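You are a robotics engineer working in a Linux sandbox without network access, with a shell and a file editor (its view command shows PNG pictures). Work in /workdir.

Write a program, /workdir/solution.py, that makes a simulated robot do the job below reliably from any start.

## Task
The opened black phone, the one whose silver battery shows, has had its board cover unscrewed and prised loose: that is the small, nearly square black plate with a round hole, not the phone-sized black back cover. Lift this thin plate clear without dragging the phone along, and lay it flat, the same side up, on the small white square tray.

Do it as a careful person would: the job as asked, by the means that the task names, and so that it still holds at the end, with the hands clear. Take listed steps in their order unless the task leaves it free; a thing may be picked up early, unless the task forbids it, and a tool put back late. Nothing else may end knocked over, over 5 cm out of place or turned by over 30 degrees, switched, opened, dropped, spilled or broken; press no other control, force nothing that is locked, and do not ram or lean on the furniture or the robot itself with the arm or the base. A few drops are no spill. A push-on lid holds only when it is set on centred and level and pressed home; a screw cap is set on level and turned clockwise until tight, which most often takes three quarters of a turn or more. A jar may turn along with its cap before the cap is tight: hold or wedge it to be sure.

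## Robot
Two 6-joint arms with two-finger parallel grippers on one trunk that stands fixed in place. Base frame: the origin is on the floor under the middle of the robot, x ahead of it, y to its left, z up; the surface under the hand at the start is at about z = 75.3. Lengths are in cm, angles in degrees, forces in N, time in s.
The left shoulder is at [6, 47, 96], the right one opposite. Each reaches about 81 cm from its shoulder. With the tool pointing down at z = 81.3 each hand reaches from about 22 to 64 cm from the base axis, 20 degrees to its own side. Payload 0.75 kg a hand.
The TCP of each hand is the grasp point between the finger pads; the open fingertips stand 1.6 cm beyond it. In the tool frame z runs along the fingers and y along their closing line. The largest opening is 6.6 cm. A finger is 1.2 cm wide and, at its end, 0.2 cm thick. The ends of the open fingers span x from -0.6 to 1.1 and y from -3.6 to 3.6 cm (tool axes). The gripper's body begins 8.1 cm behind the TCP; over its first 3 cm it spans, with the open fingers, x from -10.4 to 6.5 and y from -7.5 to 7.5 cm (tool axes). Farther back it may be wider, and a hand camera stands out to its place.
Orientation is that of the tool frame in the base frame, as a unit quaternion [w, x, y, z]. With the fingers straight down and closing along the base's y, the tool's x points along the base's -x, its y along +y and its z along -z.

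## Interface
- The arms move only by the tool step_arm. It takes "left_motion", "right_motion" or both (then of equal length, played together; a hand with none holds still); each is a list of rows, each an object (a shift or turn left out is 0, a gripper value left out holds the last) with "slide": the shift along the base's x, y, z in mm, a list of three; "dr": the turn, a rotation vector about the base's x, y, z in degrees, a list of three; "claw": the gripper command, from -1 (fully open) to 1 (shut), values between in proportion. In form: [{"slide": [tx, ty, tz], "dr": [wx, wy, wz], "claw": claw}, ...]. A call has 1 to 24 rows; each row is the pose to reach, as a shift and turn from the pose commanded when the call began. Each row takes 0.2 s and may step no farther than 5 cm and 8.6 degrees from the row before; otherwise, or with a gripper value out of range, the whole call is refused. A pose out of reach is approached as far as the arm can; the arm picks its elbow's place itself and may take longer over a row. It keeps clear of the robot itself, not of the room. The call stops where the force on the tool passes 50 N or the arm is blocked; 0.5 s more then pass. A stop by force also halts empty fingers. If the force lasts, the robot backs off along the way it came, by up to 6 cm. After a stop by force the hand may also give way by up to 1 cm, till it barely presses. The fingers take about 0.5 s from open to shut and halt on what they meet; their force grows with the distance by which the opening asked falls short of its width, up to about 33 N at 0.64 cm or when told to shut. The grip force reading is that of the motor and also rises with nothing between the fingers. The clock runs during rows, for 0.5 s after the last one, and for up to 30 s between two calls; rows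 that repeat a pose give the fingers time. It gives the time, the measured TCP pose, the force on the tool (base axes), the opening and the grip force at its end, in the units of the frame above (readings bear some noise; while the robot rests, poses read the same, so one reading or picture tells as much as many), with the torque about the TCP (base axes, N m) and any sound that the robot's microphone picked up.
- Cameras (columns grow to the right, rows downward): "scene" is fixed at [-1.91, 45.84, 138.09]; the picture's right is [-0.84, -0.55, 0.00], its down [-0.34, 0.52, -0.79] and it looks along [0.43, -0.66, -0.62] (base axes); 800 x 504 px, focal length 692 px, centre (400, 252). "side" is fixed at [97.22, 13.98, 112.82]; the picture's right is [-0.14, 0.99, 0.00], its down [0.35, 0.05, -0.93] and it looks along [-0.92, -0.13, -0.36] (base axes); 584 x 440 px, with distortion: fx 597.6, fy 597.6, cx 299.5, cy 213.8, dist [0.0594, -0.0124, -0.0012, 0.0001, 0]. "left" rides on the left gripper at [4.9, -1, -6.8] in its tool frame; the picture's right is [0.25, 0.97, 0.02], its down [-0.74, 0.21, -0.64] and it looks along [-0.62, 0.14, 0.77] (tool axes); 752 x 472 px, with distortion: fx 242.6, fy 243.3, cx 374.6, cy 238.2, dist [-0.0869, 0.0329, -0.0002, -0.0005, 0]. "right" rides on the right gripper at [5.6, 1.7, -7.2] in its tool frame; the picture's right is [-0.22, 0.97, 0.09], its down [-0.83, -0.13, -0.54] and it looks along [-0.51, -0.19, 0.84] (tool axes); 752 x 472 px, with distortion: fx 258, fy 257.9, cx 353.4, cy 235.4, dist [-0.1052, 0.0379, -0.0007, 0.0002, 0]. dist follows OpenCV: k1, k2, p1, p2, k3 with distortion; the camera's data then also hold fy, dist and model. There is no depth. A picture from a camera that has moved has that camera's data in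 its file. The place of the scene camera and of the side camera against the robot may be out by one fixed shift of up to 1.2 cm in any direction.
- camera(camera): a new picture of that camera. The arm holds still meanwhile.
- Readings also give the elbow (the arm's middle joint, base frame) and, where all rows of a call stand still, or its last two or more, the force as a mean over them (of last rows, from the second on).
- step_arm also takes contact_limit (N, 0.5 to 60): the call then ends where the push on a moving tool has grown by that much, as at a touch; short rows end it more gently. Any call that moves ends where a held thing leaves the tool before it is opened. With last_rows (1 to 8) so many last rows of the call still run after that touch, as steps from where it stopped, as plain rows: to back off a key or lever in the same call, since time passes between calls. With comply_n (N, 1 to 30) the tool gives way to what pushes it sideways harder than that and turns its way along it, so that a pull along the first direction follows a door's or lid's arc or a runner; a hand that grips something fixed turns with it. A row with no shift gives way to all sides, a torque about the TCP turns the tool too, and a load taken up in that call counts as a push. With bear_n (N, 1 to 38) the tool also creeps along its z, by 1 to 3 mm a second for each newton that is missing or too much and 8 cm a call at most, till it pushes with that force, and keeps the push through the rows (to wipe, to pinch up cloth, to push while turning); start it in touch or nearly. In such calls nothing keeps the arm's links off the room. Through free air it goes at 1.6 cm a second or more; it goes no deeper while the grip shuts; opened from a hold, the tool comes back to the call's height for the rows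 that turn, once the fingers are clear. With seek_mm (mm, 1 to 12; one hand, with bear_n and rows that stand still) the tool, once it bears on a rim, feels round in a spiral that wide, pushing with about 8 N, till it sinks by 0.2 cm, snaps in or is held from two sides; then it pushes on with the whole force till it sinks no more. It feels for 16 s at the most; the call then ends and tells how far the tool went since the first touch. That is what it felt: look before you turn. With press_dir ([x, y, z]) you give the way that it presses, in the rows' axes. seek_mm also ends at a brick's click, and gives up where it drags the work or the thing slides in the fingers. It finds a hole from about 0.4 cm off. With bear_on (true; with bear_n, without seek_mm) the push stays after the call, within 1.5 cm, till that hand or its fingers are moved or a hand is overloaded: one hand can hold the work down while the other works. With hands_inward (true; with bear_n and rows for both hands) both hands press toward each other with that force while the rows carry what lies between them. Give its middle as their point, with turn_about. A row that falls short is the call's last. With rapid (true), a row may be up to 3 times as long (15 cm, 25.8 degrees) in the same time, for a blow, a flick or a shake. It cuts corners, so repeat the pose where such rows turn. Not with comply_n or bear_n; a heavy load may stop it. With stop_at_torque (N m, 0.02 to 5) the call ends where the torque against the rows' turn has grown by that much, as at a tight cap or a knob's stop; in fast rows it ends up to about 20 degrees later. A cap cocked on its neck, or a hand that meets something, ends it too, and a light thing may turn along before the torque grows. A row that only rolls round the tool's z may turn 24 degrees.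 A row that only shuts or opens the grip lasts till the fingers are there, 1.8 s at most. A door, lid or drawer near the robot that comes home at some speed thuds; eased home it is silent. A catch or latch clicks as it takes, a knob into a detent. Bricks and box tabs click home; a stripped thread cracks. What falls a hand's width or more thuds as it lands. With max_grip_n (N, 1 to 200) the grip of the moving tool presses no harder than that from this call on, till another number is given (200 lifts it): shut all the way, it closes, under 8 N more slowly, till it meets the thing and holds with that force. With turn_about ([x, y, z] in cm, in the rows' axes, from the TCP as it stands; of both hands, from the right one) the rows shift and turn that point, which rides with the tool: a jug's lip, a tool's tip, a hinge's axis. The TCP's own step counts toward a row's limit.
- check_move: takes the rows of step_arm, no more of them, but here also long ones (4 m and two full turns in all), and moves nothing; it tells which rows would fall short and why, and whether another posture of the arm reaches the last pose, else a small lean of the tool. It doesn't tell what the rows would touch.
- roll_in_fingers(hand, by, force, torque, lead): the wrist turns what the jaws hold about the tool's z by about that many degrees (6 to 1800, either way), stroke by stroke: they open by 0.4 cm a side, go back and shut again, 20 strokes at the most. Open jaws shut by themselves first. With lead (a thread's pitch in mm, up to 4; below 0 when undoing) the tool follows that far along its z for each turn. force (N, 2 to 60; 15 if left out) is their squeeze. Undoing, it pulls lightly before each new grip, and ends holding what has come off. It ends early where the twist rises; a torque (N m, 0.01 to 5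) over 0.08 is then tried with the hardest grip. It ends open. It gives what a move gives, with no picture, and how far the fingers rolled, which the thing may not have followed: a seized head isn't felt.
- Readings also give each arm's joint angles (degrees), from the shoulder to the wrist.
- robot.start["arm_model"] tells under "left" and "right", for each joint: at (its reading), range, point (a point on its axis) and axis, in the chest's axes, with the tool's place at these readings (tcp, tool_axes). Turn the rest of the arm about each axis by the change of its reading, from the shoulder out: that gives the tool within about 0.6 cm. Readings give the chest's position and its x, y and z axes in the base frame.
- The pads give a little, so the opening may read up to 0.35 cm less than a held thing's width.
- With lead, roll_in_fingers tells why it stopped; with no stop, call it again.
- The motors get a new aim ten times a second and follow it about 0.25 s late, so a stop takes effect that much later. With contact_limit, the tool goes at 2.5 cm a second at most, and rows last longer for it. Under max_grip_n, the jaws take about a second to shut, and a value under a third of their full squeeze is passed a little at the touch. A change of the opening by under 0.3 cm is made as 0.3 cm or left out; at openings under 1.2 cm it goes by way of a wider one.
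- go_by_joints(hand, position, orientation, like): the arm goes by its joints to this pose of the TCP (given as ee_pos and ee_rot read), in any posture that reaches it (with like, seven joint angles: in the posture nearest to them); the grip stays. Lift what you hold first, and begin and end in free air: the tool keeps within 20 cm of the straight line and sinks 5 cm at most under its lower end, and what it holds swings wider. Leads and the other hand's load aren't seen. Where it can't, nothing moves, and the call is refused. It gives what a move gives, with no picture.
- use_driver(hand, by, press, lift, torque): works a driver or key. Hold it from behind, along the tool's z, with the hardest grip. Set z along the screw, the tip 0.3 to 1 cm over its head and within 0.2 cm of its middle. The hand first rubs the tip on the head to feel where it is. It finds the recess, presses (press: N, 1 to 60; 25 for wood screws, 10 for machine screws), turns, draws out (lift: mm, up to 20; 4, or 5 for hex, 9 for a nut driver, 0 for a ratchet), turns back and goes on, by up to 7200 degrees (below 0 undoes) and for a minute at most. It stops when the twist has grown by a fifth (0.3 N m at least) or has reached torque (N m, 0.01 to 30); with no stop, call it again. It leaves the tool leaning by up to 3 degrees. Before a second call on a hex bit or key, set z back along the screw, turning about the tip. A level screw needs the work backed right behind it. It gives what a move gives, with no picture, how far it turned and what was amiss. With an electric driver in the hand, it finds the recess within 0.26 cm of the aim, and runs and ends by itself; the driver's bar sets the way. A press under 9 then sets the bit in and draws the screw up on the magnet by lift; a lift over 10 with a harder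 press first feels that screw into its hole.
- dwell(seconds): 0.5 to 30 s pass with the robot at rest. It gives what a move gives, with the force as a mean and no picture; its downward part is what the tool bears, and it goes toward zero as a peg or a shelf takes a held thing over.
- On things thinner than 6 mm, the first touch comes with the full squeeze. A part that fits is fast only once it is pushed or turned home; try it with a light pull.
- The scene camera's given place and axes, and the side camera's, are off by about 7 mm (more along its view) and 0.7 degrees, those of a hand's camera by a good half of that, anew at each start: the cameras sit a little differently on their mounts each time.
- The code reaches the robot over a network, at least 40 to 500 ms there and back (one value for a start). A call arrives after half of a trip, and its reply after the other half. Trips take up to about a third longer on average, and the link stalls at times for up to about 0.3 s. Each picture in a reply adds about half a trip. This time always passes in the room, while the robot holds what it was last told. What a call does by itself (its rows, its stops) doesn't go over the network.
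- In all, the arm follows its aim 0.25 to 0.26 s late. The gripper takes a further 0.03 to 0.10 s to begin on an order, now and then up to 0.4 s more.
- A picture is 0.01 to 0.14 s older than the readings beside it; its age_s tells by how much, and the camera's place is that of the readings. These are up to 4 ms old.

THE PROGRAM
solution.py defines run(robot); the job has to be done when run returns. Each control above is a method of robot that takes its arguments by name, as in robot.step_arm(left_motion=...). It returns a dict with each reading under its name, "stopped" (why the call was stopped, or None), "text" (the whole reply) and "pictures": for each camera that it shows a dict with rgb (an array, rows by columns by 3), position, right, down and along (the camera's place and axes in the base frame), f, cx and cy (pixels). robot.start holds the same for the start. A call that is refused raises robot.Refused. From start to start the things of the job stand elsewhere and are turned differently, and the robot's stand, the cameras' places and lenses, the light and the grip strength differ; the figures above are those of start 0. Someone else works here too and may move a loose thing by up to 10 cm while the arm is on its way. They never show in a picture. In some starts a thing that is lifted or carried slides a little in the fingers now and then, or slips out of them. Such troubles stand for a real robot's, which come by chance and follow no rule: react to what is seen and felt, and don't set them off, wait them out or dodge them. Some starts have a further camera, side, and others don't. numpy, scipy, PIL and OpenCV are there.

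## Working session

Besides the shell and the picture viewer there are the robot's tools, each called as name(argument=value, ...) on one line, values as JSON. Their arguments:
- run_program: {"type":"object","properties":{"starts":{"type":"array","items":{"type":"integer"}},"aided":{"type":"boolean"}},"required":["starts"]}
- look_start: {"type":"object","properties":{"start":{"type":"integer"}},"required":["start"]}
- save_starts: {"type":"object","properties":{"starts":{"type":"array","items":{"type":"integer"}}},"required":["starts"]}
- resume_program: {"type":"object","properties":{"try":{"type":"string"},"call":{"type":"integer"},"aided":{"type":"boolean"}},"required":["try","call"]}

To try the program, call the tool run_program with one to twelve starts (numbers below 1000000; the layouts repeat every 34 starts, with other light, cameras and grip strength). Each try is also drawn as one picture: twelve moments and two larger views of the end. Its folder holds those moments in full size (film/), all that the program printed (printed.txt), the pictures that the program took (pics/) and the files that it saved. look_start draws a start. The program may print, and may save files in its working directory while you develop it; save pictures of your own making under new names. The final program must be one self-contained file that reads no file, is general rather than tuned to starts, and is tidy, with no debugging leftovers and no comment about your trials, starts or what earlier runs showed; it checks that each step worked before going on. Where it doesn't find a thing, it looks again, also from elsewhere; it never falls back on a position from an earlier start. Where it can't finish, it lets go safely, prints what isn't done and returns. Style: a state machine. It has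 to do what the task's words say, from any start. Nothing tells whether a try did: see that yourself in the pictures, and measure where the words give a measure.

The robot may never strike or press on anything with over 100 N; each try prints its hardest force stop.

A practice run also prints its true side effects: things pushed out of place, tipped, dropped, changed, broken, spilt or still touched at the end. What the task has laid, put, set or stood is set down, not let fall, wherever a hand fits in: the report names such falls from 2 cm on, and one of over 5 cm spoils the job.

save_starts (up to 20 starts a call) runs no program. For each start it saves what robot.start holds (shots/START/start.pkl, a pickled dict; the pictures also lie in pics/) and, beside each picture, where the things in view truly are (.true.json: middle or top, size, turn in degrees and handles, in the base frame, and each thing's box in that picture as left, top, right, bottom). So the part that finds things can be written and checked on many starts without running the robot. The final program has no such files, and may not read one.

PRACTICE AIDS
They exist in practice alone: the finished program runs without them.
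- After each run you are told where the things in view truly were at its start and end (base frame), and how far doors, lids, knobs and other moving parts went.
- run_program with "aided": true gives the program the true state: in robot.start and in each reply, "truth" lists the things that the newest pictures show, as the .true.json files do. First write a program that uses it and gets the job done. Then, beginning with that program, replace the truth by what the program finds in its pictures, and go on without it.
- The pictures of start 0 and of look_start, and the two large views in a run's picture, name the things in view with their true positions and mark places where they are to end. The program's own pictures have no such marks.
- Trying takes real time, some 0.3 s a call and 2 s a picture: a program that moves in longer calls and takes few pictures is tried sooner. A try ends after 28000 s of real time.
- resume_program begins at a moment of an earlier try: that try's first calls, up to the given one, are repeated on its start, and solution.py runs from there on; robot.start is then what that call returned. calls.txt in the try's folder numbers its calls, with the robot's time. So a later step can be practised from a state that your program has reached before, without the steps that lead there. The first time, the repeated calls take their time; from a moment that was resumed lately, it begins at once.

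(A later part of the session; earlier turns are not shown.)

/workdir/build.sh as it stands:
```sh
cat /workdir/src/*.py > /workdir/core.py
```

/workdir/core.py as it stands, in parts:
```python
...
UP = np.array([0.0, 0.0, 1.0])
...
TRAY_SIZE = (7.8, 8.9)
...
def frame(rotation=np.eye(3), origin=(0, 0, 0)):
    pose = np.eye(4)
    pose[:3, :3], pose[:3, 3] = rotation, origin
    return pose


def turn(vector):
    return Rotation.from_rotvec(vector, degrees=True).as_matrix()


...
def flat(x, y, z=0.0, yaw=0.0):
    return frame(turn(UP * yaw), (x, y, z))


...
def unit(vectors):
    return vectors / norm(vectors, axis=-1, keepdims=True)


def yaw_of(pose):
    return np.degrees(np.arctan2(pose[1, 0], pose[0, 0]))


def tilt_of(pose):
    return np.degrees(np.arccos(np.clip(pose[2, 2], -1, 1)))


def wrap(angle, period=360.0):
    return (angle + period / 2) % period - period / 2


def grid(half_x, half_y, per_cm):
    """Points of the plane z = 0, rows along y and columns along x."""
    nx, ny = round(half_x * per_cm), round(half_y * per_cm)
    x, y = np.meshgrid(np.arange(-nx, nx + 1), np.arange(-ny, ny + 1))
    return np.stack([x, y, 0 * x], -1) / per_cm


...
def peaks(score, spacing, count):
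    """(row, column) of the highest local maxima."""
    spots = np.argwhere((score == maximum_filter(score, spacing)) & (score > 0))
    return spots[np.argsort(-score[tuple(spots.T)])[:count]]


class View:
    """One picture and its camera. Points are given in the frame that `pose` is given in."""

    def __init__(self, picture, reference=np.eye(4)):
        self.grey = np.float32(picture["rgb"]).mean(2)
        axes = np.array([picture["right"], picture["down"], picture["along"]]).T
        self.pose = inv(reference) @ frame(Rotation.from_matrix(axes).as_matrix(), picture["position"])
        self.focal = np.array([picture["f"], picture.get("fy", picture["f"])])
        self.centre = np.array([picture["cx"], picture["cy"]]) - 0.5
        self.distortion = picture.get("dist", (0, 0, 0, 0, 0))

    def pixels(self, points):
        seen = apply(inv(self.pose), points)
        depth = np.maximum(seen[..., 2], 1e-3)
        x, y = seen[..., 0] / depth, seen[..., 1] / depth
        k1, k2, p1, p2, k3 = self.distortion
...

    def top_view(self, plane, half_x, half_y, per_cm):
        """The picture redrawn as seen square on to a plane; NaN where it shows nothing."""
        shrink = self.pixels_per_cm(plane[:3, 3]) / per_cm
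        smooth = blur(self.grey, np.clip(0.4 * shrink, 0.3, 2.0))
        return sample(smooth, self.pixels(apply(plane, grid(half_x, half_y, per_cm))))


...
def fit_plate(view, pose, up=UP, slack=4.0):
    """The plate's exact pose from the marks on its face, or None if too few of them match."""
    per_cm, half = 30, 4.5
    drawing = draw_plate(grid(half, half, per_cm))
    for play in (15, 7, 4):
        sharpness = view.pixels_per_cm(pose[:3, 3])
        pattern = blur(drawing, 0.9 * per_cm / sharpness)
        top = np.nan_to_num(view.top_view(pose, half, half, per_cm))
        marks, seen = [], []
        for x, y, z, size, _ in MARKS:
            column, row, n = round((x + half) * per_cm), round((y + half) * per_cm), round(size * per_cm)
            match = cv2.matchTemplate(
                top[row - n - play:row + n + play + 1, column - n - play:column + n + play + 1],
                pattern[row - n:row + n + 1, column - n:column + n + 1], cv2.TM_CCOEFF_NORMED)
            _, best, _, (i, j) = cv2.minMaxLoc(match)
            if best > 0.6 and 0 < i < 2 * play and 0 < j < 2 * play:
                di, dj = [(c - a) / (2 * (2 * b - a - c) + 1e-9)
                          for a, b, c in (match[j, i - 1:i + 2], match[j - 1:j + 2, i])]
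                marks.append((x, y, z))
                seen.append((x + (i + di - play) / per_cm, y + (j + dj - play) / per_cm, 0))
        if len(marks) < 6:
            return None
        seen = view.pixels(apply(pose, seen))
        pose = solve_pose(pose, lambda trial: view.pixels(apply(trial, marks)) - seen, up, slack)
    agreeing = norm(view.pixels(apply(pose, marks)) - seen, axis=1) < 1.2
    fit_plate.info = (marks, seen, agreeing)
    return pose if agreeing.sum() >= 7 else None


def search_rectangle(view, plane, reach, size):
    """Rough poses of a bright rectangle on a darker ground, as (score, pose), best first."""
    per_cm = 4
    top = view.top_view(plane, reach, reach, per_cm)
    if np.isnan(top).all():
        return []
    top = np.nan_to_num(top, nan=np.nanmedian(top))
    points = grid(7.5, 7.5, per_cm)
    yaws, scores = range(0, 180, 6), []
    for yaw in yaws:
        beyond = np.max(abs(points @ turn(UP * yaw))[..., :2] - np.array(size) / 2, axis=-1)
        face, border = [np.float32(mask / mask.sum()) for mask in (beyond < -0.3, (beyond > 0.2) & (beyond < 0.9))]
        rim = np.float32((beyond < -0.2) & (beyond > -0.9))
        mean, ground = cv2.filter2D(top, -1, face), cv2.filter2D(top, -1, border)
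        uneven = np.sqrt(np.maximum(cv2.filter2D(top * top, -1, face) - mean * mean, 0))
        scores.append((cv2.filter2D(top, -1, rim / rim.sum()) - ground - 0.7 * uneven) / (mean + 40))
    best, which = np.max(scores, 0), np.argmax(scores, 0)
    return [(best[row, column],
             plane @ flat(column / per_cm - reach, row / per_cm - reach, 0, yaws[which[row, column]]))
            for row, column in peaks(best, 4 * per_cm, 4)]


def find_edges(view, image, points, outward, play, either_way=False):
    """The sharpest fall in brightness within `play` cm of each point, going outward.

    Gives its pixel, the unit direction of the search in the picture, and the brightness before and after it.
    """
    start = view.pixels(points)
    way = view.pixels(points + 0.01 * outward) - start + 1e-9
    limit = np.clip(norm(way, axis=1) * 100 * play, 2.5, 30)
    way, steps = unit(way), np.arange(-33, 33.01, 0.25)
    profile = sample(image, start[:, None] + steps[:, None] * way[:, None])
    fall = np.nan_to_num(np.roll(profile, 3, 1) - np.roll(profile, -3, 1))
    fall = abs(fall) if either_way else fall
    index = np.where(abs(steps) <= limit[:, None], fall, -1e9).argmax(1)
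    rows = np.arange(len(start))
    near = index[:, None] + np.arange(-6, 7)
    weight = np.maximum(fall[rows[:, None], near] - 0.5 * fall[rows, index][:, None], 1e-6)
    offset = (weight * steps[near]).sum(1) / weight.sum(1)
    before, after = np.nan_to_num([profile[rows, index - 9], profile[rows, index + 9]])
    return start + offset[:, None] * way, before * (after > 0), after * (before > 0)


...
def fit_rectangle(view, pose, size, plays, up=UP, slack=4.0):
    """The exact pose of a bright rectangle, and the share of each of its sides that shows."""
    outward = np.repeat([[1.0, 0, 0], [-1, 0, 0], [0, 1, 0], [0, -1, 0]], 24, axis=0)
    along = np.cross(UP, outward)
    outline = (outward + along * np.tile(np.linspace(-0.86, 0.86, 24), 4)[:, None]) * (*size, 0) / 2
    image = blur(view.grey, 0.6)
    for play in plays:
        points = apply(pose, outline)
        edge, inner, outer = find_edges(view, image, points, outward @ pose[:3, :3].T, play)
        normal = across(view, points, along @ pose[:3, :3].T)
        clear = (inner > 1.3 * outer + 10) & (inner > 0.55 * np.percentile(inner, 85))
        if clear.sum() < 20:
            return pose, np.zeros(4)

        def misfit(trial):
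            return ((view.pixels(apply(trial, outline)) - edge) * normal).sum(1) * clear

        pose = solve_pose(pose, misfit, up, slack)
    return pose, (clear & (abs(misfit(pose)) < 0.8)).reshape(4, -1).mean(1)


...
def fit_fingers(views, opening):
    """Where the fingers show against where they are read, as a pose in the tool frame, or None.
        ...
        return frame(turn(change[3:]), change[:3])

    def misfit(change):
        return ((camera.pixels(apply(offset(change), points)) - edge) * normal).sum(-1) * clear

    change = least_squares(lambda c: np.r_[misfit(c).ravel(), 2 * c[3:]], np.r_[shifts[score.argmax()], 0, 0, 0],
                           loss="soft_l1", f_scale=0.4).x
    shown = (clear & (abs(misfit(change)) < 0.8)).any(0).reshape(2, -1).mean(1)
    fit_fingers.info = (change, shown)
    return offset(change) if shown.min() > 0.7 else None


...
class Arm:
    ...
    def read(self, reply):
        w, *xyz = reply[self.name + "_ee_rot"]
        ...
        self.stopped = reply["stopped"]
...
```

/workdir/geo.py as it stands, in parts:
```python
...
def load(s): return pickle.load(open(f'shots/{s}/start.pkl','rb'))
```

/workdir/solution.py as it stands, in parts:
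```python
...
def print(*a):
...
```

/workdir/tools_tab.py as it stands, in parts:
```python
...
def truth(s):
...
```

View /workdir/v/r.png

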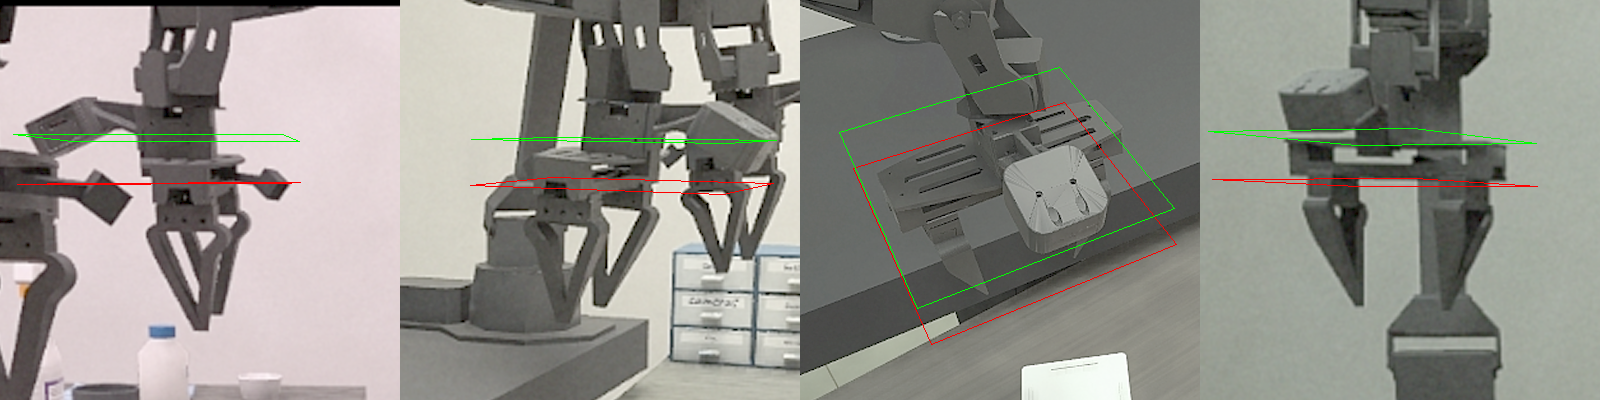

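```bash
cd /workdir && cp core.py core_old.py && python3 - <<'E'
s=open('src/b_vision.py').read()
s=s.replace('''    """One picture and its camera. Points are given in the frame that `pose` is given in."""

    def __init__(self, picture, reference=np.eye(4)):
        self.grey = np.float32(picture["rgb"]).mean(2)
        axes = np.array([picture["right"], picture["down"], picture["along"]]).T
        self.pose = inv(reference) @ frame(Rotation.from_matrix(axes).as_matrix(), picture["position"])
''','''    """One picture and its camera, which stands at `pose` or else where the picture says."""

    def __init__(self, picture, pose=None):
        self.grey = np.float32(picture["rgb"]).mean(2)
        axes = Rotation.from_matrix(np.transpose([picture["right"], picture["down"], picture["along"]]))
        self.pose = frame(axes.as_matrix(), picture["position"]) if pose is None else pose
''')
s=s.replace('''    def top_view(self''','''    def hide(self, polygon):
        """Mark what lies within these pixels as unseen."""
        cv2.fillPoly(self.grey, [np.int32(np.rint(polygon))], np.nan)

    def top_view(self''')
a=s.index('def search_rectangle');b=s.index('def find_edges')
s=s[:a]+'''def search_rectangle(view, plane, reach, size):
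    """Rough poses of a bright, even rectangle on a darker ground, as (score, pose), best first."""
    per_cm = 4
    top = view.top_view(plane, reach + 6, reach + 6, per_cm)
    shown, top = np.float32(np.isfinite(top)), np.nan_to_num(top)

    def total(image, mask):
        return cv2.filter2D(image, -1, np.float32(mask / mask.sum()), borderType=cv2.BORDER_CONSTANT)

    points = grid(7.5, 7.5, per_cm)
    yaws, scores = range(0, 180, 6), []
    for yaw in yaws:
        beyond = np.max(abs(points @ turn(UP * yaw))[..., :2] - np.array(size) / 2, axis=-1)
        face, rim, border = beyond < -0.3, (beyond > -0.9) & (beyond < -0.2), (beyond > 0.2) & (beyond < 0.9)
        shares = [total(shown, mask) + 1e-3 for mask in (face, rim, border)]
        mean, inner, outer = [total(top, mask) / share for mask, share in zip((face, rim, border), shares)]
        uneven = np.sqrt(np.maximum(total(top * top, face) / shares[0] - mean * mean, 0))
        scores.append((inner - outer - 0.7 * uneven) / (mean + 40) * np.clip(2 * np.min(shares, 0), 0, 1))
    best, which = np.max(scores, 0), np.argmax(scores, 0)
    return [(best[row, column], plane @ flat(*np.array([column, row]) / per_cm - reach - 6, 0, yaws[which[row, column]]))
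            for row, column in peaks(best, 4 * per_cm, 5)]


'''+s[b:]
s=s.replace('''    """The exact pose of a bright rectangle, and the share of each of its sides that shows."""''','''    """The exact pose of a bright rectangle, and for each side the shares that match and that are in view."""''')
s=s.replace('''            return pose, np.zeros(4)
''','''            return pose, np.zeros(4), np.ones(4)
''')
s=s.replace('''    return pose, (clear & (abs(misfit(pose)) < 0.8)).reshape(4, -1).mean(1)''','''    return pose, (clear & (abs(misfit(pose)) < 0.8)).reshape(4, -1).mean(1), (inner > 0).reshape(4, -1).mean(1)''')
s=s.replace("    fit_plate.info = (marks, seen, agreeing)\n","    fit_plate.info = (marks, seen, agreeing)  #DBG\n").replace("    fit_fingers.info = (change, shown)\n","    fit_fingers.info = (change, shown)  #DBG\n")
open('src/b_vision.py','w').write(s)
E
sh build.sh; cat > t4.py <<'E'
from geo import *
from core import *
import sys
from multiprocessing import Pool
cv2.setNumThreads(1)
np.set_printoptions(precision=1,suppress=True,linewidth=200)
def f(s):
    S=load(s);t=truth(s)['battery tray'];o=[]
    for cam in ('scene','side','left','right'):
        if cam not in S['pictures']: continue
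        v=View(S['pictures'][cam]);e=v.pose[:3,3]
        for sc,g in search_rectangle(v,flat(35,-15,75.3),75,TRAY_SIZE):
            if sc<.1: continue
            best=max([fit_rectangle(v,g@flat(0,0,0,y),TRAY_SIZE,(1,.4,.15)) for y in (0,90)],key=lambda r:r[1].mean()-tilt_of(r[0])/50)
            p,m,sh=best
            true=norm(np.cross(unit(g[:3,3]-e),t['centre']-e))<4
            top=v.top_view(p,2.4,2.8,5)
            o.append((true,s,cam,round(float(sc),2),m,sh,round(float(np.log(norm(p[:3,3]-e)/norm(g[:3,3]-e))),2),round(tilt_of(p),1),round(float(np.nanstd(top)/np.nanmean(top)),2),g[:3,3]-t['centre'],p[:3,3]-t['centre'],round(wrap(yaw_of(p)-t['yaw'],180))))
    return o
if __name__=='__main__':
    R=sum(Pool(4).map(f,range(40)),[]);pickle.dump(R,open('t4.pkl','wb'))
E
nproc; time python3 t4.py 2>/dev/null; python3 - <<'E'
import pickle,numpy as np
np.set_printoptions(precision=1,suppress=True,linewidth=200)
R=pickle.load(open('t4.pkl','rb'))
for cam in ('scene','side','left','right'):
    T=[r for r in R if r[0] and r[2]==cam];print(cam,len(T),'scale',np.percentile([r[6] for r in T],[0,50,100])*100,'guess err',np.percentile([np.linalg.norm(r[9][:2]) for r in T],[50,90,100]),'fit err',np.percentile([np.linalg.norm(r[10]) for r in T],[50,90,100]),'yaw bad',sum(abs(r[11])>10 for r in T))
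print('weak true');[print(*r[1:9],r[11]) for r in R if r[0] and r[2] in('scene','side') and (r[4].mean()<.75 or r[8]>.05)]
print('strong false');[print(*r[1:10]) for r in R if not r[0] and r[4].mean()>.45]
E
```

```text
2
scene 40 scale [-4. -1.  1.] guess err [1.2 2.1 3. ] fit err [1.4 2.3 3.2] yaw bad 0
side 40 scale [-6.  -1.5  3. ] guess err [1.4 2.8 4.3] fit err [1.2 1.9 3.7] yaw bad 0
left 29 scale [-11.   0.  20.] guess err [1.9 3.4 5.6] fit err [2.1 6.2 8.1] yaw bad 9
right 36 scale [-4.  0. 13.] guess err [1.4 2.4 3.7] fit err [1.4 2.5 5.1] yaw bad 4
weak true
strong false
0 scene 0.3 [0.8 0.8 0.1 0.7] [1. 1. 1. 1.] -0.1 4.0 0.06 [ 37.5 -40.5  -0.1]
0 scene 0.28 [0.5 1.  0.3 0. ] [1. 1. 1. 1.] -0.05 3.4 0.05 [ 12.5 -51.7  -0.1]
0 scene 0.26 [0.  1.  0.9 0. ] [1. 1. 1. 1.] -0.0 0.9 0.01 [41.5 -0.7 -0.1]
0 scene 0.24 [0.  1.  1.  0.1] [1. 1. 1. 1.] -0.05 1.1 0.06 [ 12.8 -62.2  -0.1]
0 right 0.33 [1.  1.  0.  0.9] [1. 1. 1. 1.] -0.01 0.6 0.09 [ 12.2 -67.5  -0.1]
0 right 0.25 [1. 0. 1. 0.] [1. 1. 1. 1.] -0.0 2.1 0.02 [70.2 11.6 -0.1]
1 scene 0.26 [0.  0.9 0.8 0.9] [1. 1. 1. 1.] -0.0 7.7 0.12 [-28.7   9.8  -0.1]
1 scene 0.26 [1. 0. 0. 1.] [1. 1. 1. 1.] -0.04 12.8 0.01 [-75.2  -7.2  -0.1]
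1 side 0.26 [1.  0.7 0.9 1. ] [1. 1. 1. 1.] -0.13 1.6 0.03 [ 51.8 -89.   -0.1]
1 side 0.25 [1.  0.6 0.8 1. ] [1. 1. 1. 1.] -0.15 1.7 0.03 [ 53.3 -92.   -0.1]
1 left 0.26 [0.3 0.9 1.  0. ] [1. 1. 1. 1.] -0.15 19.4 0.04 [ 83.3 -29.2  -0.1]
1 left 0.25 [0.1 1.  0.1 0.8] [1. 1. 1. 1.] 0.02 9.5 0.05 [19.1 52.2 -0.1]
1 left 0.22 [0.  1.  1.  0.1] [1. 1. 1. 1.] 0.02 2.5 0.09 [13.8 52.5 -0.1]
1 right 0.24 [1.  0.6 0.7 1. ] [1. 1. 1. 1.] -0.06 12.3 0.02 [ 78.8 -91.8  -0.1]
2 scene 0.34 [0.5 0.  1.  0.9] [1. 1. 1. 1.] 0.01 2.4 0.05 [ 35.  -31.9   0.7]
2 side 0.27 [0. 1. 1. 0.] [1. 1. 1. 1.] -0.0 1.1 0.02 [-18.5  25.6   0.7]
2 side 0.27 [1. 0. 1. 0.] [1. 1. 1. 1.] -0.0 2.4 0.01 [-17.5   3.1   0.7]
2 side 0.24 [1. 0. 0. 1.] [1. 1. 1. 1.] -0.0 2.3 0.01 [-14.8   3.3   0.7]
2 left 0.17 [0.1 1.  1.  0. ] [1. 1. 1. 1.] -0.02 14.1 0.13 [21.2 23.6  0.7]
2 right 0.39 [0.7 0.  0.5 1. ] [1. 1. 1. 1.] -0.09 20.4 0.03 [80.2 55.6  0.7]
3 scene 0.36 [1. 0. 0. 1.] [1. 1. 1. 1.] -0.0 1.4 0.01 [-81.3   3.7  -0.6]
3 scene 0.34 [1. 0. 0. 1.] [1. 1. 1. 1.] -0.0 0.6 0.0 [-81.3  18.9  -0.6]
3 scene 0.32 [1. 0. 0. 1.] [1. 1. 1. 1.] -0.01 11.3 0.0 [-81.6  47.7  -0.6]
3 side 0.18 [0.2 1.  1.  0.2] [1. 1. 1. 1.] -0.07 11.8 0.09 [58.6 14.4 -0.6]
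3 side 0.17 [0.1 1.  0.9 0. ] [1. 1. 1. 1.] -0.04 5.2 0.03 [45.9 12.2 -0.6]
3 side 0.16 [0.8 0.9 0.8 0.3] [1. 1. 1. 1.] -0.05 5.2 0.09 [26.6 78.7 -0.6]
3 left 0.21 [1.  0.  0.1 1. ] [1. 1. 1. 1.] -0.04 3.2 0.08 [26.6 52.2 -0.6]
3 left 0.2 [0.2 1.  1.  0.4] [1. 1. 1. 1.] 0.04 14.6 0.22 [22.6 22.4 -0.6]
3 right 0.32 [0.  1.  0.8 0.4] [0.  1.  0.8 0.4] 0.03 13.0 0.0 [35.6 41.  -0.6]
3 right 0.3 [0.  1.  0.2 0.9] [1. 1. 1. 1.] 0.1 7.1 0.09 [29.1 32.5 -0.6]
4 scene 0.34 [1. 0. 1. 0.] [1. 1. 1. 1.] -0.0 2.6 0.01 [-78.7   3.8  -0.3]
4 scene 0.29 [0.9 0.  0.  1. ] [1. 1. 1. 1.] -0.0 1.4 0.02 [-78.7  19.4  -0.3]
4 side 0.38 [0.7 1.  0.3 1. ] [1. 1. 1. 1.] 0.03 7.9 0.1 [ 70.6 -84.4  -0.3]
4 right 0.3 [0.6 1.  0.1 1. ] [1. 1. 1. 1.] -0.05 16.1 0.08 [52.1 36.1 -0.3]
5 scene 0.35 [1. 0. 1. 0.] [1.  0.  1.  0.3] 0.02 0.6 0.05 [ 14.5 -25.1  -0.2]
5 left 0.22 [0.2 1.  0.4 0.6] [1. 1. 1. 1.] -0.04 3.0 0.13 [ 6.2 75.1 -0.2]
5 left 0.21 [0.2 0.9 0.3 0.5] [1. 1. 1. 1.] -0.03 11.2 0.14 [ 9.  21.6 -0.2]
5 right 0.29 [1.  0.8 0.2 1. ] [1. 1. 1. 1.] -0.04 10.3 0.09 [ 18.7 -79.2  -0.2]
5 right 0.25 [0.9 0.2 1.  0. ] [1. 1. 1. 1.] -0.09 0.5 0.04 [ 31.  -28.9  -0.2]
5 right 0.22 [0.7 0.2 1.  0. ] [1. 1. 1. 1.] -0.03 16.7 0.05 [10.2 -4.7 -0.2]
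6 scene 0.45 [1.  0.2 0.1 0.9] [1. 1. 1. 1.] -0.04 5.2 0.04 [31.2 17.8 -0.2]
6 side 0.31 [0.9 0.8 0.  0.9] [1.  0.9 1.  1. ] -0.1 0.6 0.05 [26.5 -8.2 -0.2]
6 left 0.3 [1.  0.  1.  0.1] [1. 1. 1. 1.] -0.12 5.7 0.05 [ 8.  50.3 -0.2]
6 left 0.23 [0.  0.5 1.  0.4] [1. 1. 1. 1.] 0.09 5.9 0.26 [25.  40.5 -0.2]
7 scene 0.18 [0.  0.6 0.9 0.8] [1. 1. 1. 1.] -0.01 8.6 0.12 [-42.3   6.7  -0.1]
7 left 0.19 [0.2 1.  0.5 0.5] [1. 1. 1. 1.] -0.0 13.3 0.14 [37.7 10.2 -0.1]
7 right 0.26 [0.1 0.  1.  1. ] [1. 1. 1. 1.] 0.12 5.6 0.15 [39.7  9.2 -0.1]
8 scene 0.31 [0.4 1.  0.1 0.7] [1. 1. 1. 1.] -0.02 2.0 0.04 [39.1 22.2  1.1]
8 scene 0.28 [0.8 0.2 0.1 1. ] [1. 1. 1. 1.] 0.0 12.1 0.07 [46.6 29.7  1.1]
8 scene 0.25 [0.6 0.4 1.  0.5] [1. 1. 1. 1.] 0.15 1.2 0.12 [14.4 74.5  1.1]
8 side 0.28 [1. 0. 0. 1.] [1. 1. 1. 1.] 0.0 0.9 0.01 [-18.4  -1.8   1.1]
8 left 0.24 [0.4 0.3 0.9 0.4] [1. 1. 1. 1.] -0.06 15.6 0.19 [23.4 24.2  1.1]
8 left 0.24 [0.2 1.  0.5 0.6] [1. 1. 1. 1.] -0.04 2.6 0.18 [13.4 76.2  1.1]
8 right 0.28 [0.9 1.  0.2 0.3] [1. 1. 1. 1.] 0.11 7.0 0.15 [ 62.6 -84.5   1.1]
9 scene 0.25 [0. 1. 0. 1.] [1. 1. 1. 1.] -0.0 0.8 0.01 [-72.8   4.8  -0.2]
9 scene 0.24 [0. 1. 0. 1.] [1. 1. 1. 1.] -0.0 2.7 0.02 [-72.2 -10.   -0.2]
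9 side 0.31 [1.  0.8 0.  0.2] [1. 1. 1. 1.] -0.01 4.0 0.43 [21.8 -9.8 -0.2]
9 side 0.21 [1.  0.8 0.1 0. ] [1. 1. 1. 1.] 0.0 1.1 0.39 [ 16.8 -17.   -0.2]
9 left 0.29 [0.8 0.  0.8 0.7] [1.  0.  0.8 0.8] -0.07 2.6 0.03 [ 41.5 -41.8  -0.2]
9 left 0.21 [0.2 1.  0.2 0.8] [1. 1. 1. 1.] 0.02 4.4 0.12 [36.8 -5.2 -0.2]
9 left 0.18 [1.  0.  0.1 1. ] [1. 1. 1. 1.] -0.0 4.9 0.08 [19.  46.5 -0.2]
9 right 0.26 [1. 0. 1. 0.] [1. 1. 1. 1.] -0.0 1.2 0.02 [87.  13.  -0.2]
10 scene 0.3 [1. 0. 0. 1.] [1. 1. 1. 1.] -0.0 4.0 0.01 [-74.6  19.9   1.2]
10 scene 0.3 [1. 0. 1. 0.] [1. 1. 1. 1.] -0.02 12.6 0.01 [-75.3 -26.8   1.2]
10 left 0.25 [0.1 1.  0.1 0.9] [1. 1. 1. 1.] 0.09 3.6 0.04 [20.9 53.2  1.2]
10 left 0.23 [0.1 1.  0.5 0.6] [1. 1. 1. 1.] -0.04 0.9 0.16 [18.6 72.   1.2]
10 left 0.21 [0.8 0.3 1.  0.2] [1. 1. 1. 1.] -0.11 8.6 0.05 [27.4 32.5  1.2]
11 scene 0.26 [0.  1.  0.8 0.4] [1. 1. 1. 1.] 0.1 1.0 0.05 [ 19.9 -25.   -0.3]
11 scene 0.21 [0.9 0.5 0.8 0. ] [1.  0.9 1.  1. ] -0.1 1.1 0.04 [ 24.4 -20.5  -0.3]
11 right 0.28 [0.  0.9 0.9 0.7] [1. 1. 1. 1.] -0.07 0.5 0.03 [ 26.9 -20.2  -0.3]
12 side 0.24 [0.8 0.  0.9 1. ] [1. 1. 1. 1.] -0.0 2.0 0.03 [ 43.6 -44.    0.9]
12 side 0.21 [0.2 0.8 0.9 0.6] [1. 1. 1. 1.] -0.05 2.2 0.23 [ 55.6 -44.8   0.9]
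12 left 0.26 [0.2 0.9 0.5 0.5] [1. 1. 1. 1.] -0.13 5.3 0.19 [21.6 74.2  0.9]
12 right 0.24 [0.2 0.4 0.9 0.7] [0.7 1.  0.9 1. ] -0.16 9.4 0.1 [20.1 41.7  0.9]
12 right 0.23 [1.  0.3 1.  0. ] [1. 1. 1. 1.] -0.2 0.5 0.04 [ 38.9 -30.1   0.9]
12 right 0.22 [0.6 0.  0.8 0.5] [1. 1. 1. 1.] -0.02 8.3 0.32 [54.9 44.7  0.9]
13 scene 0.32 [0. 1. 0. 1.] [1. 1. 1. 1.] 0.0 0.0 0.01 [-84.5  -3.4   0.4]
13 scene 0.24 [0.  1.  0.  0.9] [1. 1. 1. 1.] -0.0 4.5 0.01 [-83.5  23.6   0.4]
13 side 0.2 [1.  0.2 0.  1. ] [1. 1. 1. 1.] -0.06 11.1 0.01 [74.3 75.2  0.4]
13 right 0.3 [0.4 0.4 0.4 1. ] [1. 1. 1. 1.] 0.09 6.3 0.42 [ 49.8 -75.3   0.4]
13 right 0.25 [1.  0.2 1.  0. ] [1. 1. 1. 1.] -0.18 3.1 0.18 [ 11.5 -43.6   0.4]
14 scene 0.28 [0.  1.  0.  0.9] [0.  1.  0.1 0.9] -0.01 11.8 0.01 [-82.8  29.7  -0.7]
14 scene 0.27 [1. 0. 0. 1.] [1. 1. 1. 1.] -0.01 10.0 0.0 [-84.3  -6.3  -0.7]
14 side 0.3 [0.5 0.1 0.8 1. ] [1. 1. 1. 1.] -0.1 3.4 0.02 [44.2 -8.1 -0.7]
14 side 0.26 [0. 0. 1. 1.] [1. 1. 1. 1.] 0.01 14.5 0.02 [ 50.2 -11.8  -0.7]
14 left 0.22 [0. 1. 1. 0.] [1. 1. 1. 1.] -0.0 4.8 0.02 [71.2  0.2 -0.7]
14 left 0.21 [1. 0. 1. 0.] [1. 1. 1. 1.] -0.0 3.7 0.02 [73.  29.9 -0.7]
14 right 0.22 [1.  0.  1.  0.1] [1. 1. 1. 1.] -0.11 20.6 0.01 [20.2 -3.1 -0.7]
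14 right 0.21 [1.  0.  0.1 1. ] [1. 1. 1. 1.] -0.11 15.8 0.01 [43.2  4.7 -0.7]
14 right 0.19 [1. 0. 0. 1.] [1. 1. 1. 1.] -0.06 18.6 0.02 [ 63.7 -87.8  -0.7]
15 scene 0.23 [1. 0. 0. 1.] [1. 1. 1. 1.] -0.01 13.1 0.02 [-79.3  20.9  -0.3]
15 left 0.26 [1.  0.1 1.  0.2] [1. 1. 1. 1.] -0.19 4.9 0.06 [16.7 18.6 -0.3]
15 right 0.22 [1.  0.2 0.2 0.9] [1. 1. 1. 1.] 0.02 8.9 0.03 [57.   2.1 -0.3]
15 right 0.22 [0.9 0.9 1.  0. ] [1. 1. 1. 1.] -0.22 2.6 0.05 [ 34.5 -28.6  -0.3]
15 right 0.19 [0.  1.  0.8 1. ] [1. 1. 1. 1.] -0.14 0.9 0.04 [ 47.7 -21.4  -0.3]
16 scene 0.27 [0.  1.  0.4 0.8] [1. 1. 1. 1.] 0.02 5.0 0.01 [-59.1  12.   -0.7]
16 left 0.2 [1. 0. 1. 0.] [1. 1. 1. 1.] -0.01 4.8 0.02 [31.6 98.2 -0.7]
16 left 0.19 [0. 1. 1. 0.] [1. 1. 1. 1.] -0.1 14.8 0.02 [ 10.4 123.   -0.7]
16 left 0.19 [0.  1.  1.  0.2] [1. 1. 1. 1.] -0.08 9.3 0.04 [58.4 12.8 -0.7]
16 right 0.31 [0.  1.  0.9 0. ] [0.  1.  0.9 0.8] -0.0 2.5 0.03 [31.9 74.8 -0.7]
16 right 0.24 [0.4 0.  1.  0.8] [1. 1. 1. 1.] 0.05 12.6 0.09 [ 39.1 -19.5  -0.7]
17 scene 0.37 [1. 0. 0. 1.] [1. 1. 1. 1.] -0.0 4.4 0.01 [-83.5  55.2  -0.5]
17 scene 0.3 [1.  0.8 0.1 1. ] [1. 1. 1. 1.] -0.29 9.5 0.02 [-81.8  -1.3  -0.5]
17 side 0.24 [0.1 1.  0.2 1. ] [1. 1. 1. 1.] -0.01 10.2 0.05 [ 14.5 -40.   -0.5]
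17 left 0.28 [0.2 1.  0.5 0.6] [1. 1. 1. 1.] -0.02 1.4 0.14 [11.5 81.5 -0.5]
17 left 0.27 [1.  0.  0.2 0.7] [1. 1. 1. 1.] 0.16 3.4 0.01 [11.  39.7 -0.5]
17 left 0.22 [0.1 1.  0.  1. ] [1. 1. 1. 1.] 0.11 7.1 0.08 [ 8.5 61.2 -0.5]
17 right 0.32 [0.1 1.  0.  1. ] [1. 1. 1. 1.] -0.02 1.1 0.08 [ 13.2 -39.   -0.5]
17 right 0.25 [1.  0.2 0.2 0.5] [1. 1. 1. 1.] -0.05 2.5 0.03 [54.5 11.9 -0.5]
18 scene 0.29 [0.5 1.  0.9 0.2] [1. 1. 1. 1.] -0.08 6.6 0.03 [37.8 27.6  0.9]
18 scene 0.28 [1.  0.9 0.2 1. ] [1. 1. 1. 1.] -0.13 14.8 0.2 [57.5 40.1  0.9]
18 scene 0.28 [0.1 0.1 1.  0.8] [1. 1. 1. 1.] -0.0 0.2 0.19 [55.  38.6  0.9]
18 side 0.21 [1.  0.  0.8 0. ] [1.  0.4 1.  0. ] -0.01 8.0 0.03 [39.2 37.1  0.9]
18 left 0.23 [0.1 1.  1.  0.2] [1. 1. 1. 1.] 0.03 2.1 0.0 [63.8 61.6  0.9]
18 left 0.23 [0. 1. 0. 1.] [1. 1. 1. 1.] 0.14 1.3 0.03 [16.8 52.6  0.9]
18 right 0.2 [0.1 0.8 1.  1. ] [1. 1. 1. 1.] 0.19 14.2 0.19 [64.2 50.1  0.9]
19 scene 0.22 [0.1 1.  1.  0. ] [1. 1. 1. 1.] 0.05 5.4 0.01 [-44.1  50.5   0.4]
19 scene 0.18 [1.  0.1 0.  1. ] [1. 1. 1. 1.] 0.08 2.9 0.01 [-21.6  46.    0.4]
19 scene 0.18 [0. 1. 0. 1.] [1. 1. 1. 1.] -0.01 5.5 0.15 [-19.6  41.5   0.4]
19 left 0.18 [0.6 1.  0.2 0.6] [1. 1. 1. 1.] -0.01 6.6 0.04 [44.1 46.   0.4]
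19 right 0.21 [0.2 0.5 1.  0.2] [1. 1. 1. 1.] -0.09 9.5 0.04 [21.4 22.8  0.4]
19 right 0.21 [1.  0.  1.  0.3] [1. 1. 1. 1.] 0.03 16.0 0.07 [22.6 -5.   0.4]
20 scene 0.25 [1. 0. 1. 0.] [1. 1. 1. 1.] -0.0 5.0 0.02 [-70.1   6.9   0.2]
20 scene 0.2 [0. 1. 0. 1.] [1. 1. 1. 1.] -0.01 1.6 0.02 [-46.4 -58.6   0.2]
20 left 0.27 [0.9 0.  0.2 0.8] [1. 1. 1. 1.] -0.04 9.1 0.04 [23.1 57.1  0.2]
20 left 0.25 [0.5 0.3 1.  0.2] [1. 1. 1. 1.] -0.08 11.3 0.02 [23.1 37.1  0.2]
20 left 0.25 [0. 1. 1. 1.] [1. 1. 1. 1.] 0.17 12.9 0.04 [ 81.7 -28.9   0.2]
20 right 0.31 [0.  1.  1.  0.4] [1. 1. 1. 1.] 0.04 5.2 0.09 [ 20.9 -39.9   0.2]
21 scene 0.27 [0. 1. 0. 1.] [1. 1. 1. 1.] -0.0 0.5 0.02 [-28.6  29.1  -0.7]
21 scene 0.22 [0.9 0.2 0.  0.8] [1. 1. 1. 1.] -0.09 4.7 0.02 [-66.3  47.   -0.7]
21 scene 0.21 [1. 0. 1. 0.] [1. 1. 1. 1.] -0.01 7.4 0.01 [-27.9   6.8  -0.7]
21 side 0.19 [0.8 0.9 0.8 0.1] [1. 1. 1. 1.] -0.0 4.0 0.07 [24.1 79.3 -0.7]
21 left 0.17 [0.9 0.  1.  0.2] [1. 1. 1. 1.] 0.13 19.2 0.08 [46.9 21.1 -0.7]
21 left 0.15 [0.3 1.  1.  0.3] [1. 1. 1. 1.] -0.01 5.1 0.27 [16.1 28.6 -0.7]
21 right 0.26 [1.  0.2 0.  1. ] [1. 1. 1. 1.] -0.01 6.0 0.1 [12.6 12.3 -0.7]
21 right 0.25 [1.  0.  0.1 1. ] [1. 1. 1. 1.] -0.14 3.8 0.07 [28.6 18.1 -0.7]
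21 right 0.24 [1. 0. 0. 1.] [1. 1. 1. 1.] -0.01 11.5 0.01 [ 48.4 -79.2  -0.7]
21 right 0.24 [0.8 0.1 1.  0. ] [1. 1. 1. 1.] 0.17 12.6 0.01 [33.9 -9.4 -0.7]
22 scene 0.31 [1.  0.  0.  0.9] [1. 1. 1. 1.] -0.0 0.6 0.01 [-83.4   8.3   0.8]
22 scene 0.3 [1.  0.  0.  0.9] [1.  0.  0.9 1. ] 0.02 8.1 0.03 [13.1 40.6  0.8]
22 left 0.22 [0.4 0.8 0.7 0. ] [1. 1. 1. 1.] -0.18 17.5 0.03 [ 69.8 -28.4   0.8]
22 left 0.22 [1.  0.  0.1 1. ] [1. 1. 1. 1.] -0.03 7.7 0.06 [12.9 39.4  0.8]
22 right 0.28 [1.  0.2 0.9 0.2] [1. 1. 1. 1.] -0.07 2.7 0.08 [ 40.9 -71.4   0.8]
22 right 0.25 [1.  0.1 0.2 0.9] [1. 1. 1. 1.] 0.12 1.0 0.12 [23.9  6.3  0.8]
22 right 0.23 [1.  0.  0.2 1. ] [1. 1. 1. 1.] -0.34 16.4 0.02 [ 63.9 -94.7   0.8]
23 scene 0.2 [0.  1.  1.  0.2] [0.9 1.  1.  1. ] 0.06 11.8 0.09 [-73.1 -61.    0.1]
23 side 0.28 [0.9 0.  1.  0. ] [1.  0.8 1.  0.1] 0.06 0.5 0.05 [ 20.4 -21.    0.1]
23 left 0.3 [0.2 0.4 1.  0.2] [1. 1. 1. 1.] -0.04 6.6 0.04 [15.9 26.5  0.1]
23 right 0.29 [1.  0.  1.  0.2] [1. 1. 1. 1.] -0.11 2.2 0.06 [  4.9 -36.    0.1]
23 right 0.25 [0.  1.  0.2 1. ] [0.3 1.  0.5 1. ] 0.01 2.4 0.02 [-19.6 -44.    0.1]
23 right 0.23 [0.5 0.8 1.  0. ] [0.5 1.  1.  0.4] 0.15 2.4 0.18 [11.1 36.8  0.1]
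23 right 0.22 [0.  1.  1.  0.3] [1. 1. 1. 1.] -0.14 3.7 0.06 [ 37.9 -26.8   0.1]
24 scene 0.26 [0.9 0.9 1.  0. ] [1. 1. 1. 1.] -0.02 2.1 0.07 [ 27.5 -45.1  -0.2]
24 scene 0.25 [0.6 0.7 1.  0. ] [1. 1. 1. 1.] -0.03 2.6 0.03 [36.3  9.3 -0.2]
24 side 0.25 [1. 0. 0. 1.] [1. 1. 1. 1.] -0.0 8.7 0.01 [-87.7  55.1  -0.2]
24 left 0.21 [0.8 0.1 0.1 1. ] [1. 1. 1. 1.] -0.23 15.2 0.03 [18.3 39.9 -0.2]
24 right 0.23 [0.  1.  1.  0.5] [1. 1. 1. 1.] -0.01 0.7 0.03 [ 27.8 -38.6  -0.2]
25 scene 0.28 [1.  0.  0.2 1. ] [1. 1. 1. 1.] -0.05 9.2 0.03 [56.1 -0.   0.5]
25 scene 0.27 [0.  0.  1.  0.9] [1. 1. 1. 1.] 0.0 6.6 0.06 [ 59.9 -29.3   0.5]
25 side 0.26 [1. 0. 0. 1.] [1. 1. 1. 1.] -0.01 5.2 0.02 [-18.6  -9.8   0.5]
25 side 0.18 [0. 1. 1. 0.] [1. 1. 1. 1.] -0.02 10.7 0.03 [-17.4  12.4   0.5]
25 left 0.22 [1. 0. 1. 0.] [1.  0.3 1.  1. ] -0.01 8.6 0.02 [ 77.7 -35.5   0.5]
25 left 0.19 [0. 1. 1. 0.] [1. 1. 1. 1.] -0.0 4.9 0.02 [79.4 -2.5  0.5]
25 right 0.24 [0.2 0.9 0.1 0.9] [1.  1.  1.  0.9] 0.08 7.4 0.04 [23.9 40.5  0.5]
25 right 0.22 [1.  0.  1.  0.1] [1. 1. 1. 1.] 0.01 14.5 0.01 [26.1 -1.8  0.5]
25 right 0.18 [1.  1.  0.  0.7] [1. 1. 1. 1.] 0.08 3.3 0.17 [ 48.9 -28.6   0.5]
26 left 0.29 [0.5 0.3 0.6 1. ] [1. 1. 1. 1.] -0.14 0.7 0.0 [27.1 78.2  0.2]
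27 scene 0.34 [0.3 1.  0.1 1. ] [1. 1. 1. 1.] -0.09 4.3 0.09 [58.5 -3.4  0.5]
27 left 0.29 [0.2 1.  0.2 1. ] [1. 1. 1. 1.] -0.1 8.9 0.06 [11.8 64.9  0.5]
27 right 0.32 [0.1 1.  0.  1. ] [0.3 1.  0.3 1. ] -0.01 3.0 0.29 [29.  48.6  0.5]
27 right 0.26 [0.2 1.  0.2 1. ] [1. 1. 1. 1.] 0.16 12.9 0.15 [80.5 56.6  0.5]
27 right 0.25 [0.  0.9 0.9 0.3] [1. 1. 1. 1.] -0.01 1.2 0.05 [ 30.  -18.1   0.5]
27 right 0.24 [0. 1. 0. 1.] [0.  1.  0.5 1. ] -0.01 4.3 0.04 [-13.8 -49.4   0.5]
28 scene 0.27 [1. 0. 0. 1.] [1. 1. 1. 1.] 0.06 1.4 0.01 [-35.9  73.2   1.1]
28 left 0.3 [1.  0.1 1.  0.1] [1. 1. 1. 1.] -0.09 8.1 0.06 [20.6 49.4  1.1]
28 left 0.23 [0. 1. 1. 1.] [1. 1. 1. 1.] 0.23 11.7 0.05 [ 75.9 -16.9   1.1]
28 right 0.28 [0.2 1.  0.2 1. ] [1. 1. 1. 1.] -0.01 4.7 0.09 [ 19.1 -42.6   1.1]
28 right 0.24 [0.  0.3 1.  1. ] [1. 1. 1. 1.] 0.12 5.5 0.04 [ 28.1 -78.8   1.1]
28 right 0.24 [1.  0.3 0.4 0.7] [1. 1. 1. 1.] -0.16 7.4 0.03 [54.4  0.2  1.1]
29 scene 0.3 [1. 0. 0. 1.] [1. 1. 1. 1.] -0.01 7.6 0.01 [-69.4   6.5   0.5]
29 scene 0.27 [1.  0.  0.9 0.2] [1.  0.8 1.  0.8] -0.12 6.0 0.12 [28.6 34.5  0.5]
29 side 0.19 [0.5 0.2 1.  0.3] [1. 1. 1. 1.] 0.01 4.6 0.04 [26.9  9.   0.5]
29 left 0.2 [1.  0.  0.3 0.9] [1. 1. 1. 1.] 0.03 3.6 0.05 [28.4 22.8  0.5]
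29 right 0.25 [0.8 0.2 1.  0.2] [1. 1. 1. 1.] -0.05 2.1 0.05 [29.9 21.   0.5]
29 right 0.25 [0.1 0.9 0.9 0. ] [1. 1. 1. 1.] -0.09 12.9 0.09 [36.6 19.2  0.5]
29 right 0.23 [0.9 0.2 0.  1. ] [1. 1. 1. 1.] -0.12 4.4 0.11 [30.6 31.   0.5]
29 right 0.21 [0.  0.7 1.  0.2] [1. 1. 1. 1.] 0.04 2.6 0.14 [37.6 29.8  0.5]
30 scene 0.28 [0.2 1.  0.2 0.4] [1. 1. 1. 1.] -0.04 10.4 0.04 [25.2 -2.8 -0.4]
30 side 0.11 [0.  1.  0.9 0. ] [1. 1. 1. 1.] -0.0 2.0 0.09 [-13.3  -5.   -0.4]
30 left 0.23 [0.2 0.  1.  1. ] [1. 1. 1. 1.] 0.19 4.6 0.02 [ 26.4 -15.6  -0.4]
30 right 0.27 [0.  0.9 1.  0.2] [1. 1. 1. 1.] -0.03 1.7 0.07 [ 22.2 -64.3  -0.4]
30 right 0.23 [1. 0. 1. 0.] [1.  0.2 1.  0.6] -0.01 7.0 0.03 [ 27.2 -82.3  -0.4]
30 right 0.21 [1.  0.6 0.3 1. ] [1. 1. 1. 1.] -0.02 14.3 0.04 [ 56.2 -83.8  -0.4]
31 scene 0.24 [0.5 0.5 0.5 1. ] [1. 1. 1. 1.] 0.09 2.4 0.11 [20.1 78.2 -0.7]
31 left 0.24 [0.7 0.6 0.1 1. ] [1. 1. 1. 1.] 0.07 8.9 0.17 [ 42.9 -20.8  -0.7]
32 scene 0.23 [0.1 1.  0.2 1. ] [1. 1. 1. 1.] -0.18 5.2 0.07 [19.4 44.8  0.6]
32 left 0.23 [0.2 1.  0.  1. ] [1. 1. 1. 1.] -0.02 2.7 0.0 [71.2 47.3  0.6]
32 right 0.22 [0.8 0.5 0.  1. ] [1. 1. 1. 1.] -0.14 6.5 0.03 [59.  -4.7  0.6]
33 scene 0.22 [1. 0. 1. 0.] [1. 1. 1. 1.] -0.07 19.5 0.04 [-12.5  31.9   0.5]
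33 side 0.24 [1. 0. 0. 1.] [1. 1. 1. 1.] 0.0 1.2 0.02 [-16.   -2.2   0.5]
33 side 0.24 [1. 0. 1. 0.] [1. 1. 1. 1.] -0.0 2.2 0.03 [-16.3  20.1   0.5]
33 left 0.24 [1.  0.5 0.2 0.9] [1. 1. 1. 1.] -0.06 18.7 0.03 [ 60.2 -35.9   0.5]
33 left 0.19 [0. 1. 1. 0.] [1. 1. 1. 1.] -0.01 5.9 0.01 [ 80.5 -12.4   0.5]
33 right 0.2 [0.2 1.  0.8 0.1] [1. 1. 1. 1.] -0.12 2.0 0.14 [ 50.7 -17.4   0.5]
34 scene 0.35 [0.9 0.  0.  1. ] [1. 1. 1. 1.] -0.0 1.6 0.01 [-87.2  -1.7  -0.1]
34 scene 0.31 [1.  0.  0.  0.9] [1. 1. 1. 1.] -0.0 1.6 0.0 [-87.   13.8  -0.1]
34 scene 0.29 [0. 1. 0. 1.] [1. 1. 1. 1.] -0.01 10.6 0.01 [-87.5  68.   -0.1]
34 scene 0.29 [1. 0. 1. 0.] [1. 1. 1. 1.] -0.01 8.4 0.0 [-87.   31.3  -0.1]
34 side 0.2 [0.  1.  1.  0.2] [1. 1. 1. 1.] 0.12 10.6 0.02 [13.   1.3 -0.1]
34 left 0.21 [0.1 0.  1.  1. ] [1. 1. 1. 1.] 0.06 6.9 0.06 [32.2 10.3 -0.1]
34 right 0.25 [1. 0. 1. 0.] [1.  0.1 1.  0.3] -0.0 0.3 0.02 [ 11.5 -84.   -0.1]
34 right 0.2 [0.8 0.  0.4 0.9] [1. 1. 1. 1.] -0.06 19.6 0.03 [ 46.5 -87.   -0.1]
35 scene 0.46 [0.8 0.2 0.8 1. ] [1. 1. 1. 1.] 0.1 12.0 0.13 [34.  18.5 -0.1]
35 scene 0.3 [0. 1. 1. 0.] [1. 1. 1. 1.] -0.01 10.6 0.0 [79.3 68.8 -0.1]
35 scene 0.24 [0.  1.  1.  0.1] [1. 1. 1. 1.] -0.04 4.2 0.09 [10.3 50.2 -0.1]
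35 scene 0.2 [1.  0.  0.6 0.8] [1. 1. 1. 1.] -0.03 4.6 0.05 [75.8 36.8 -0.1]
35 left 0.23 [0.  1.  1.  0.1] [1. 1. 1. 1.] -0.05 6.6 0.08 [13.3 52.  -0.1]
35 left 0.19 [0.  0.7 1.  0.2] [1. 1. 1. 1.] -0.02 3.4 0.03 [58.  20.5 -0.1]
36 scene 0.32 [0.4 0.  0.5 1. ] [1. 1. 1. 1.] -0.05 7.1 0.03 [58.  10.3  0.7]
36 scene 0.29 [1.  0.2 0.8 0.2] [1. 1. 1. 1.] -0.14 7.0 0.02 [36.5 22.1  0.7]
36 scene 0.25 [0.9 0.1 1.  0.5] [1. 1. 1. 1.] -0.17 15.3 0.05 [40.2 23.9  0.7]
36 scene 0.22 [0.  1.  1.  0.1] [1. 1. 1. 1.] -0.06 3.4 0.07 [19.5 53.9  0.7]
36 side 0.26 [0. 1. 1. 0.] [0. 1. 1. 1.] 0.01 2.1 0.05 [19.2 51.1  0.7]
36 left 0.23 [0.  1.  0.9 0.1] [1. 1. 1. 1.] -0.17 15.7 0.06 [22.5 19.6  0.7]
36 right 0.34 [0.  0.8 1.  0.8] [1.  0.8 1.  0.8] 0.05 6.1 0.06 [19.  52.1  0.7]
36 right 0.28 [1.  0.  0.1 1. ] [1. 1. 1. 1.] 0.0 8.7 0.06 [35.8 14.1  0.7]
36 right 0.25 [1. 0. 1. 0.] [1. 1. 1. 1.] -0.02 13.1 0.0 [ 64.8 -82.4   0.7]
36 right 0.25 [0.  1.  0.3 1. ] [1. 1. 1. 1.] 0.11 12.2 0.11 [20.   7.8  0.7]
37 side 0.27 [0. 1. 1. 0.] [1. 1. 1. 1.] -0.0 0.9 0.02 [-21.9  23.4  -0.6]
37 side 0.26 [1. 0. 1. 0.] [1. 1. 1. 1.] -0.0 2.6 0.01 [-22.1   1.2  -0.6]
37 left 0.23 [1.  0.2 1.  0.4] [1. 1. 1. 1.] -0.31 13.6 0.04 [23.9 14.2 -0.6]
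37 left 0.19 [1.  0.2 0.1 1. ] [1. 1. 1. 1.] -0.39 19.4 0.04 [33.9 51.  -0.6]
37 right 0.24 [1.  0.1 1.  0. ] [1. 1. 1. 1.] -0.01 10.1 0.03 [44.4 13.2 -0.6]
38 scene 0.24 [0. 1. 1. 0.] [1. 1. 1. 1.] 0.0 0.6 0.01 [-75.7  18.4  -0.3]
38 scene 0.23 [0. 1. 0. 1.] [1. 1. 1. 1.] 0.0 0.5 0.01 [-75.4   4.3  -0.3]
38 scene 0.22 [0. 1. 0. 1.] [1. 1. 1. 1.] -0.01 10.6 0.01 [-76.2  46.6  -0.3]
38 scene 0.22 [1. 1. 0. 1.] [1. 1. 1. 1.] 0.01 2.4 0.04 [-79.9  63.9  -0.3]
38 left 0.25 [0.  1.  0.1 0.8] [1. 1. 1. 1.] 0.0 6.5 0.05 [13.9 56.1 -0.3]
38 left 0.22 [0.1 1.  0.4 0.5] [1. 1. 1. 1.] -0.08 3.8 0.18 [ 2.6 74.8 -0.3]
38 left 0.21 [1.  0.  0.4 0.4] [1. 1. 1. 1.] 0.08 3.4 0.06 [12.6 34.4 -0.3]
39 scene 0.35 [1. 0. 1. 0.] [1. 0. 1. 0.] 0.03 0.8 0.05 [ 19.  -25.9  -0.2]
39 left 0.2 [0.3 1.  0.  0.6] [1. 1. 1. 1.] 0.26 5.1 0.03 [43.   9.8 -0.2]
39 left 0.19 [0.5 0.8 0.  0.7] [1. 1. 1. 1.] 0.11 6.4 0.29 [25.2 49.9 -0.2]
39 right 0.25 [0.  0.8 0.8 0.8] [1. 1. 1. 1.] -0.11 2.3 0.09 [ 29.2 -27.6  -0.2]
real	5m20.640s
user	9m56.295s
sys	0m9.277s
```

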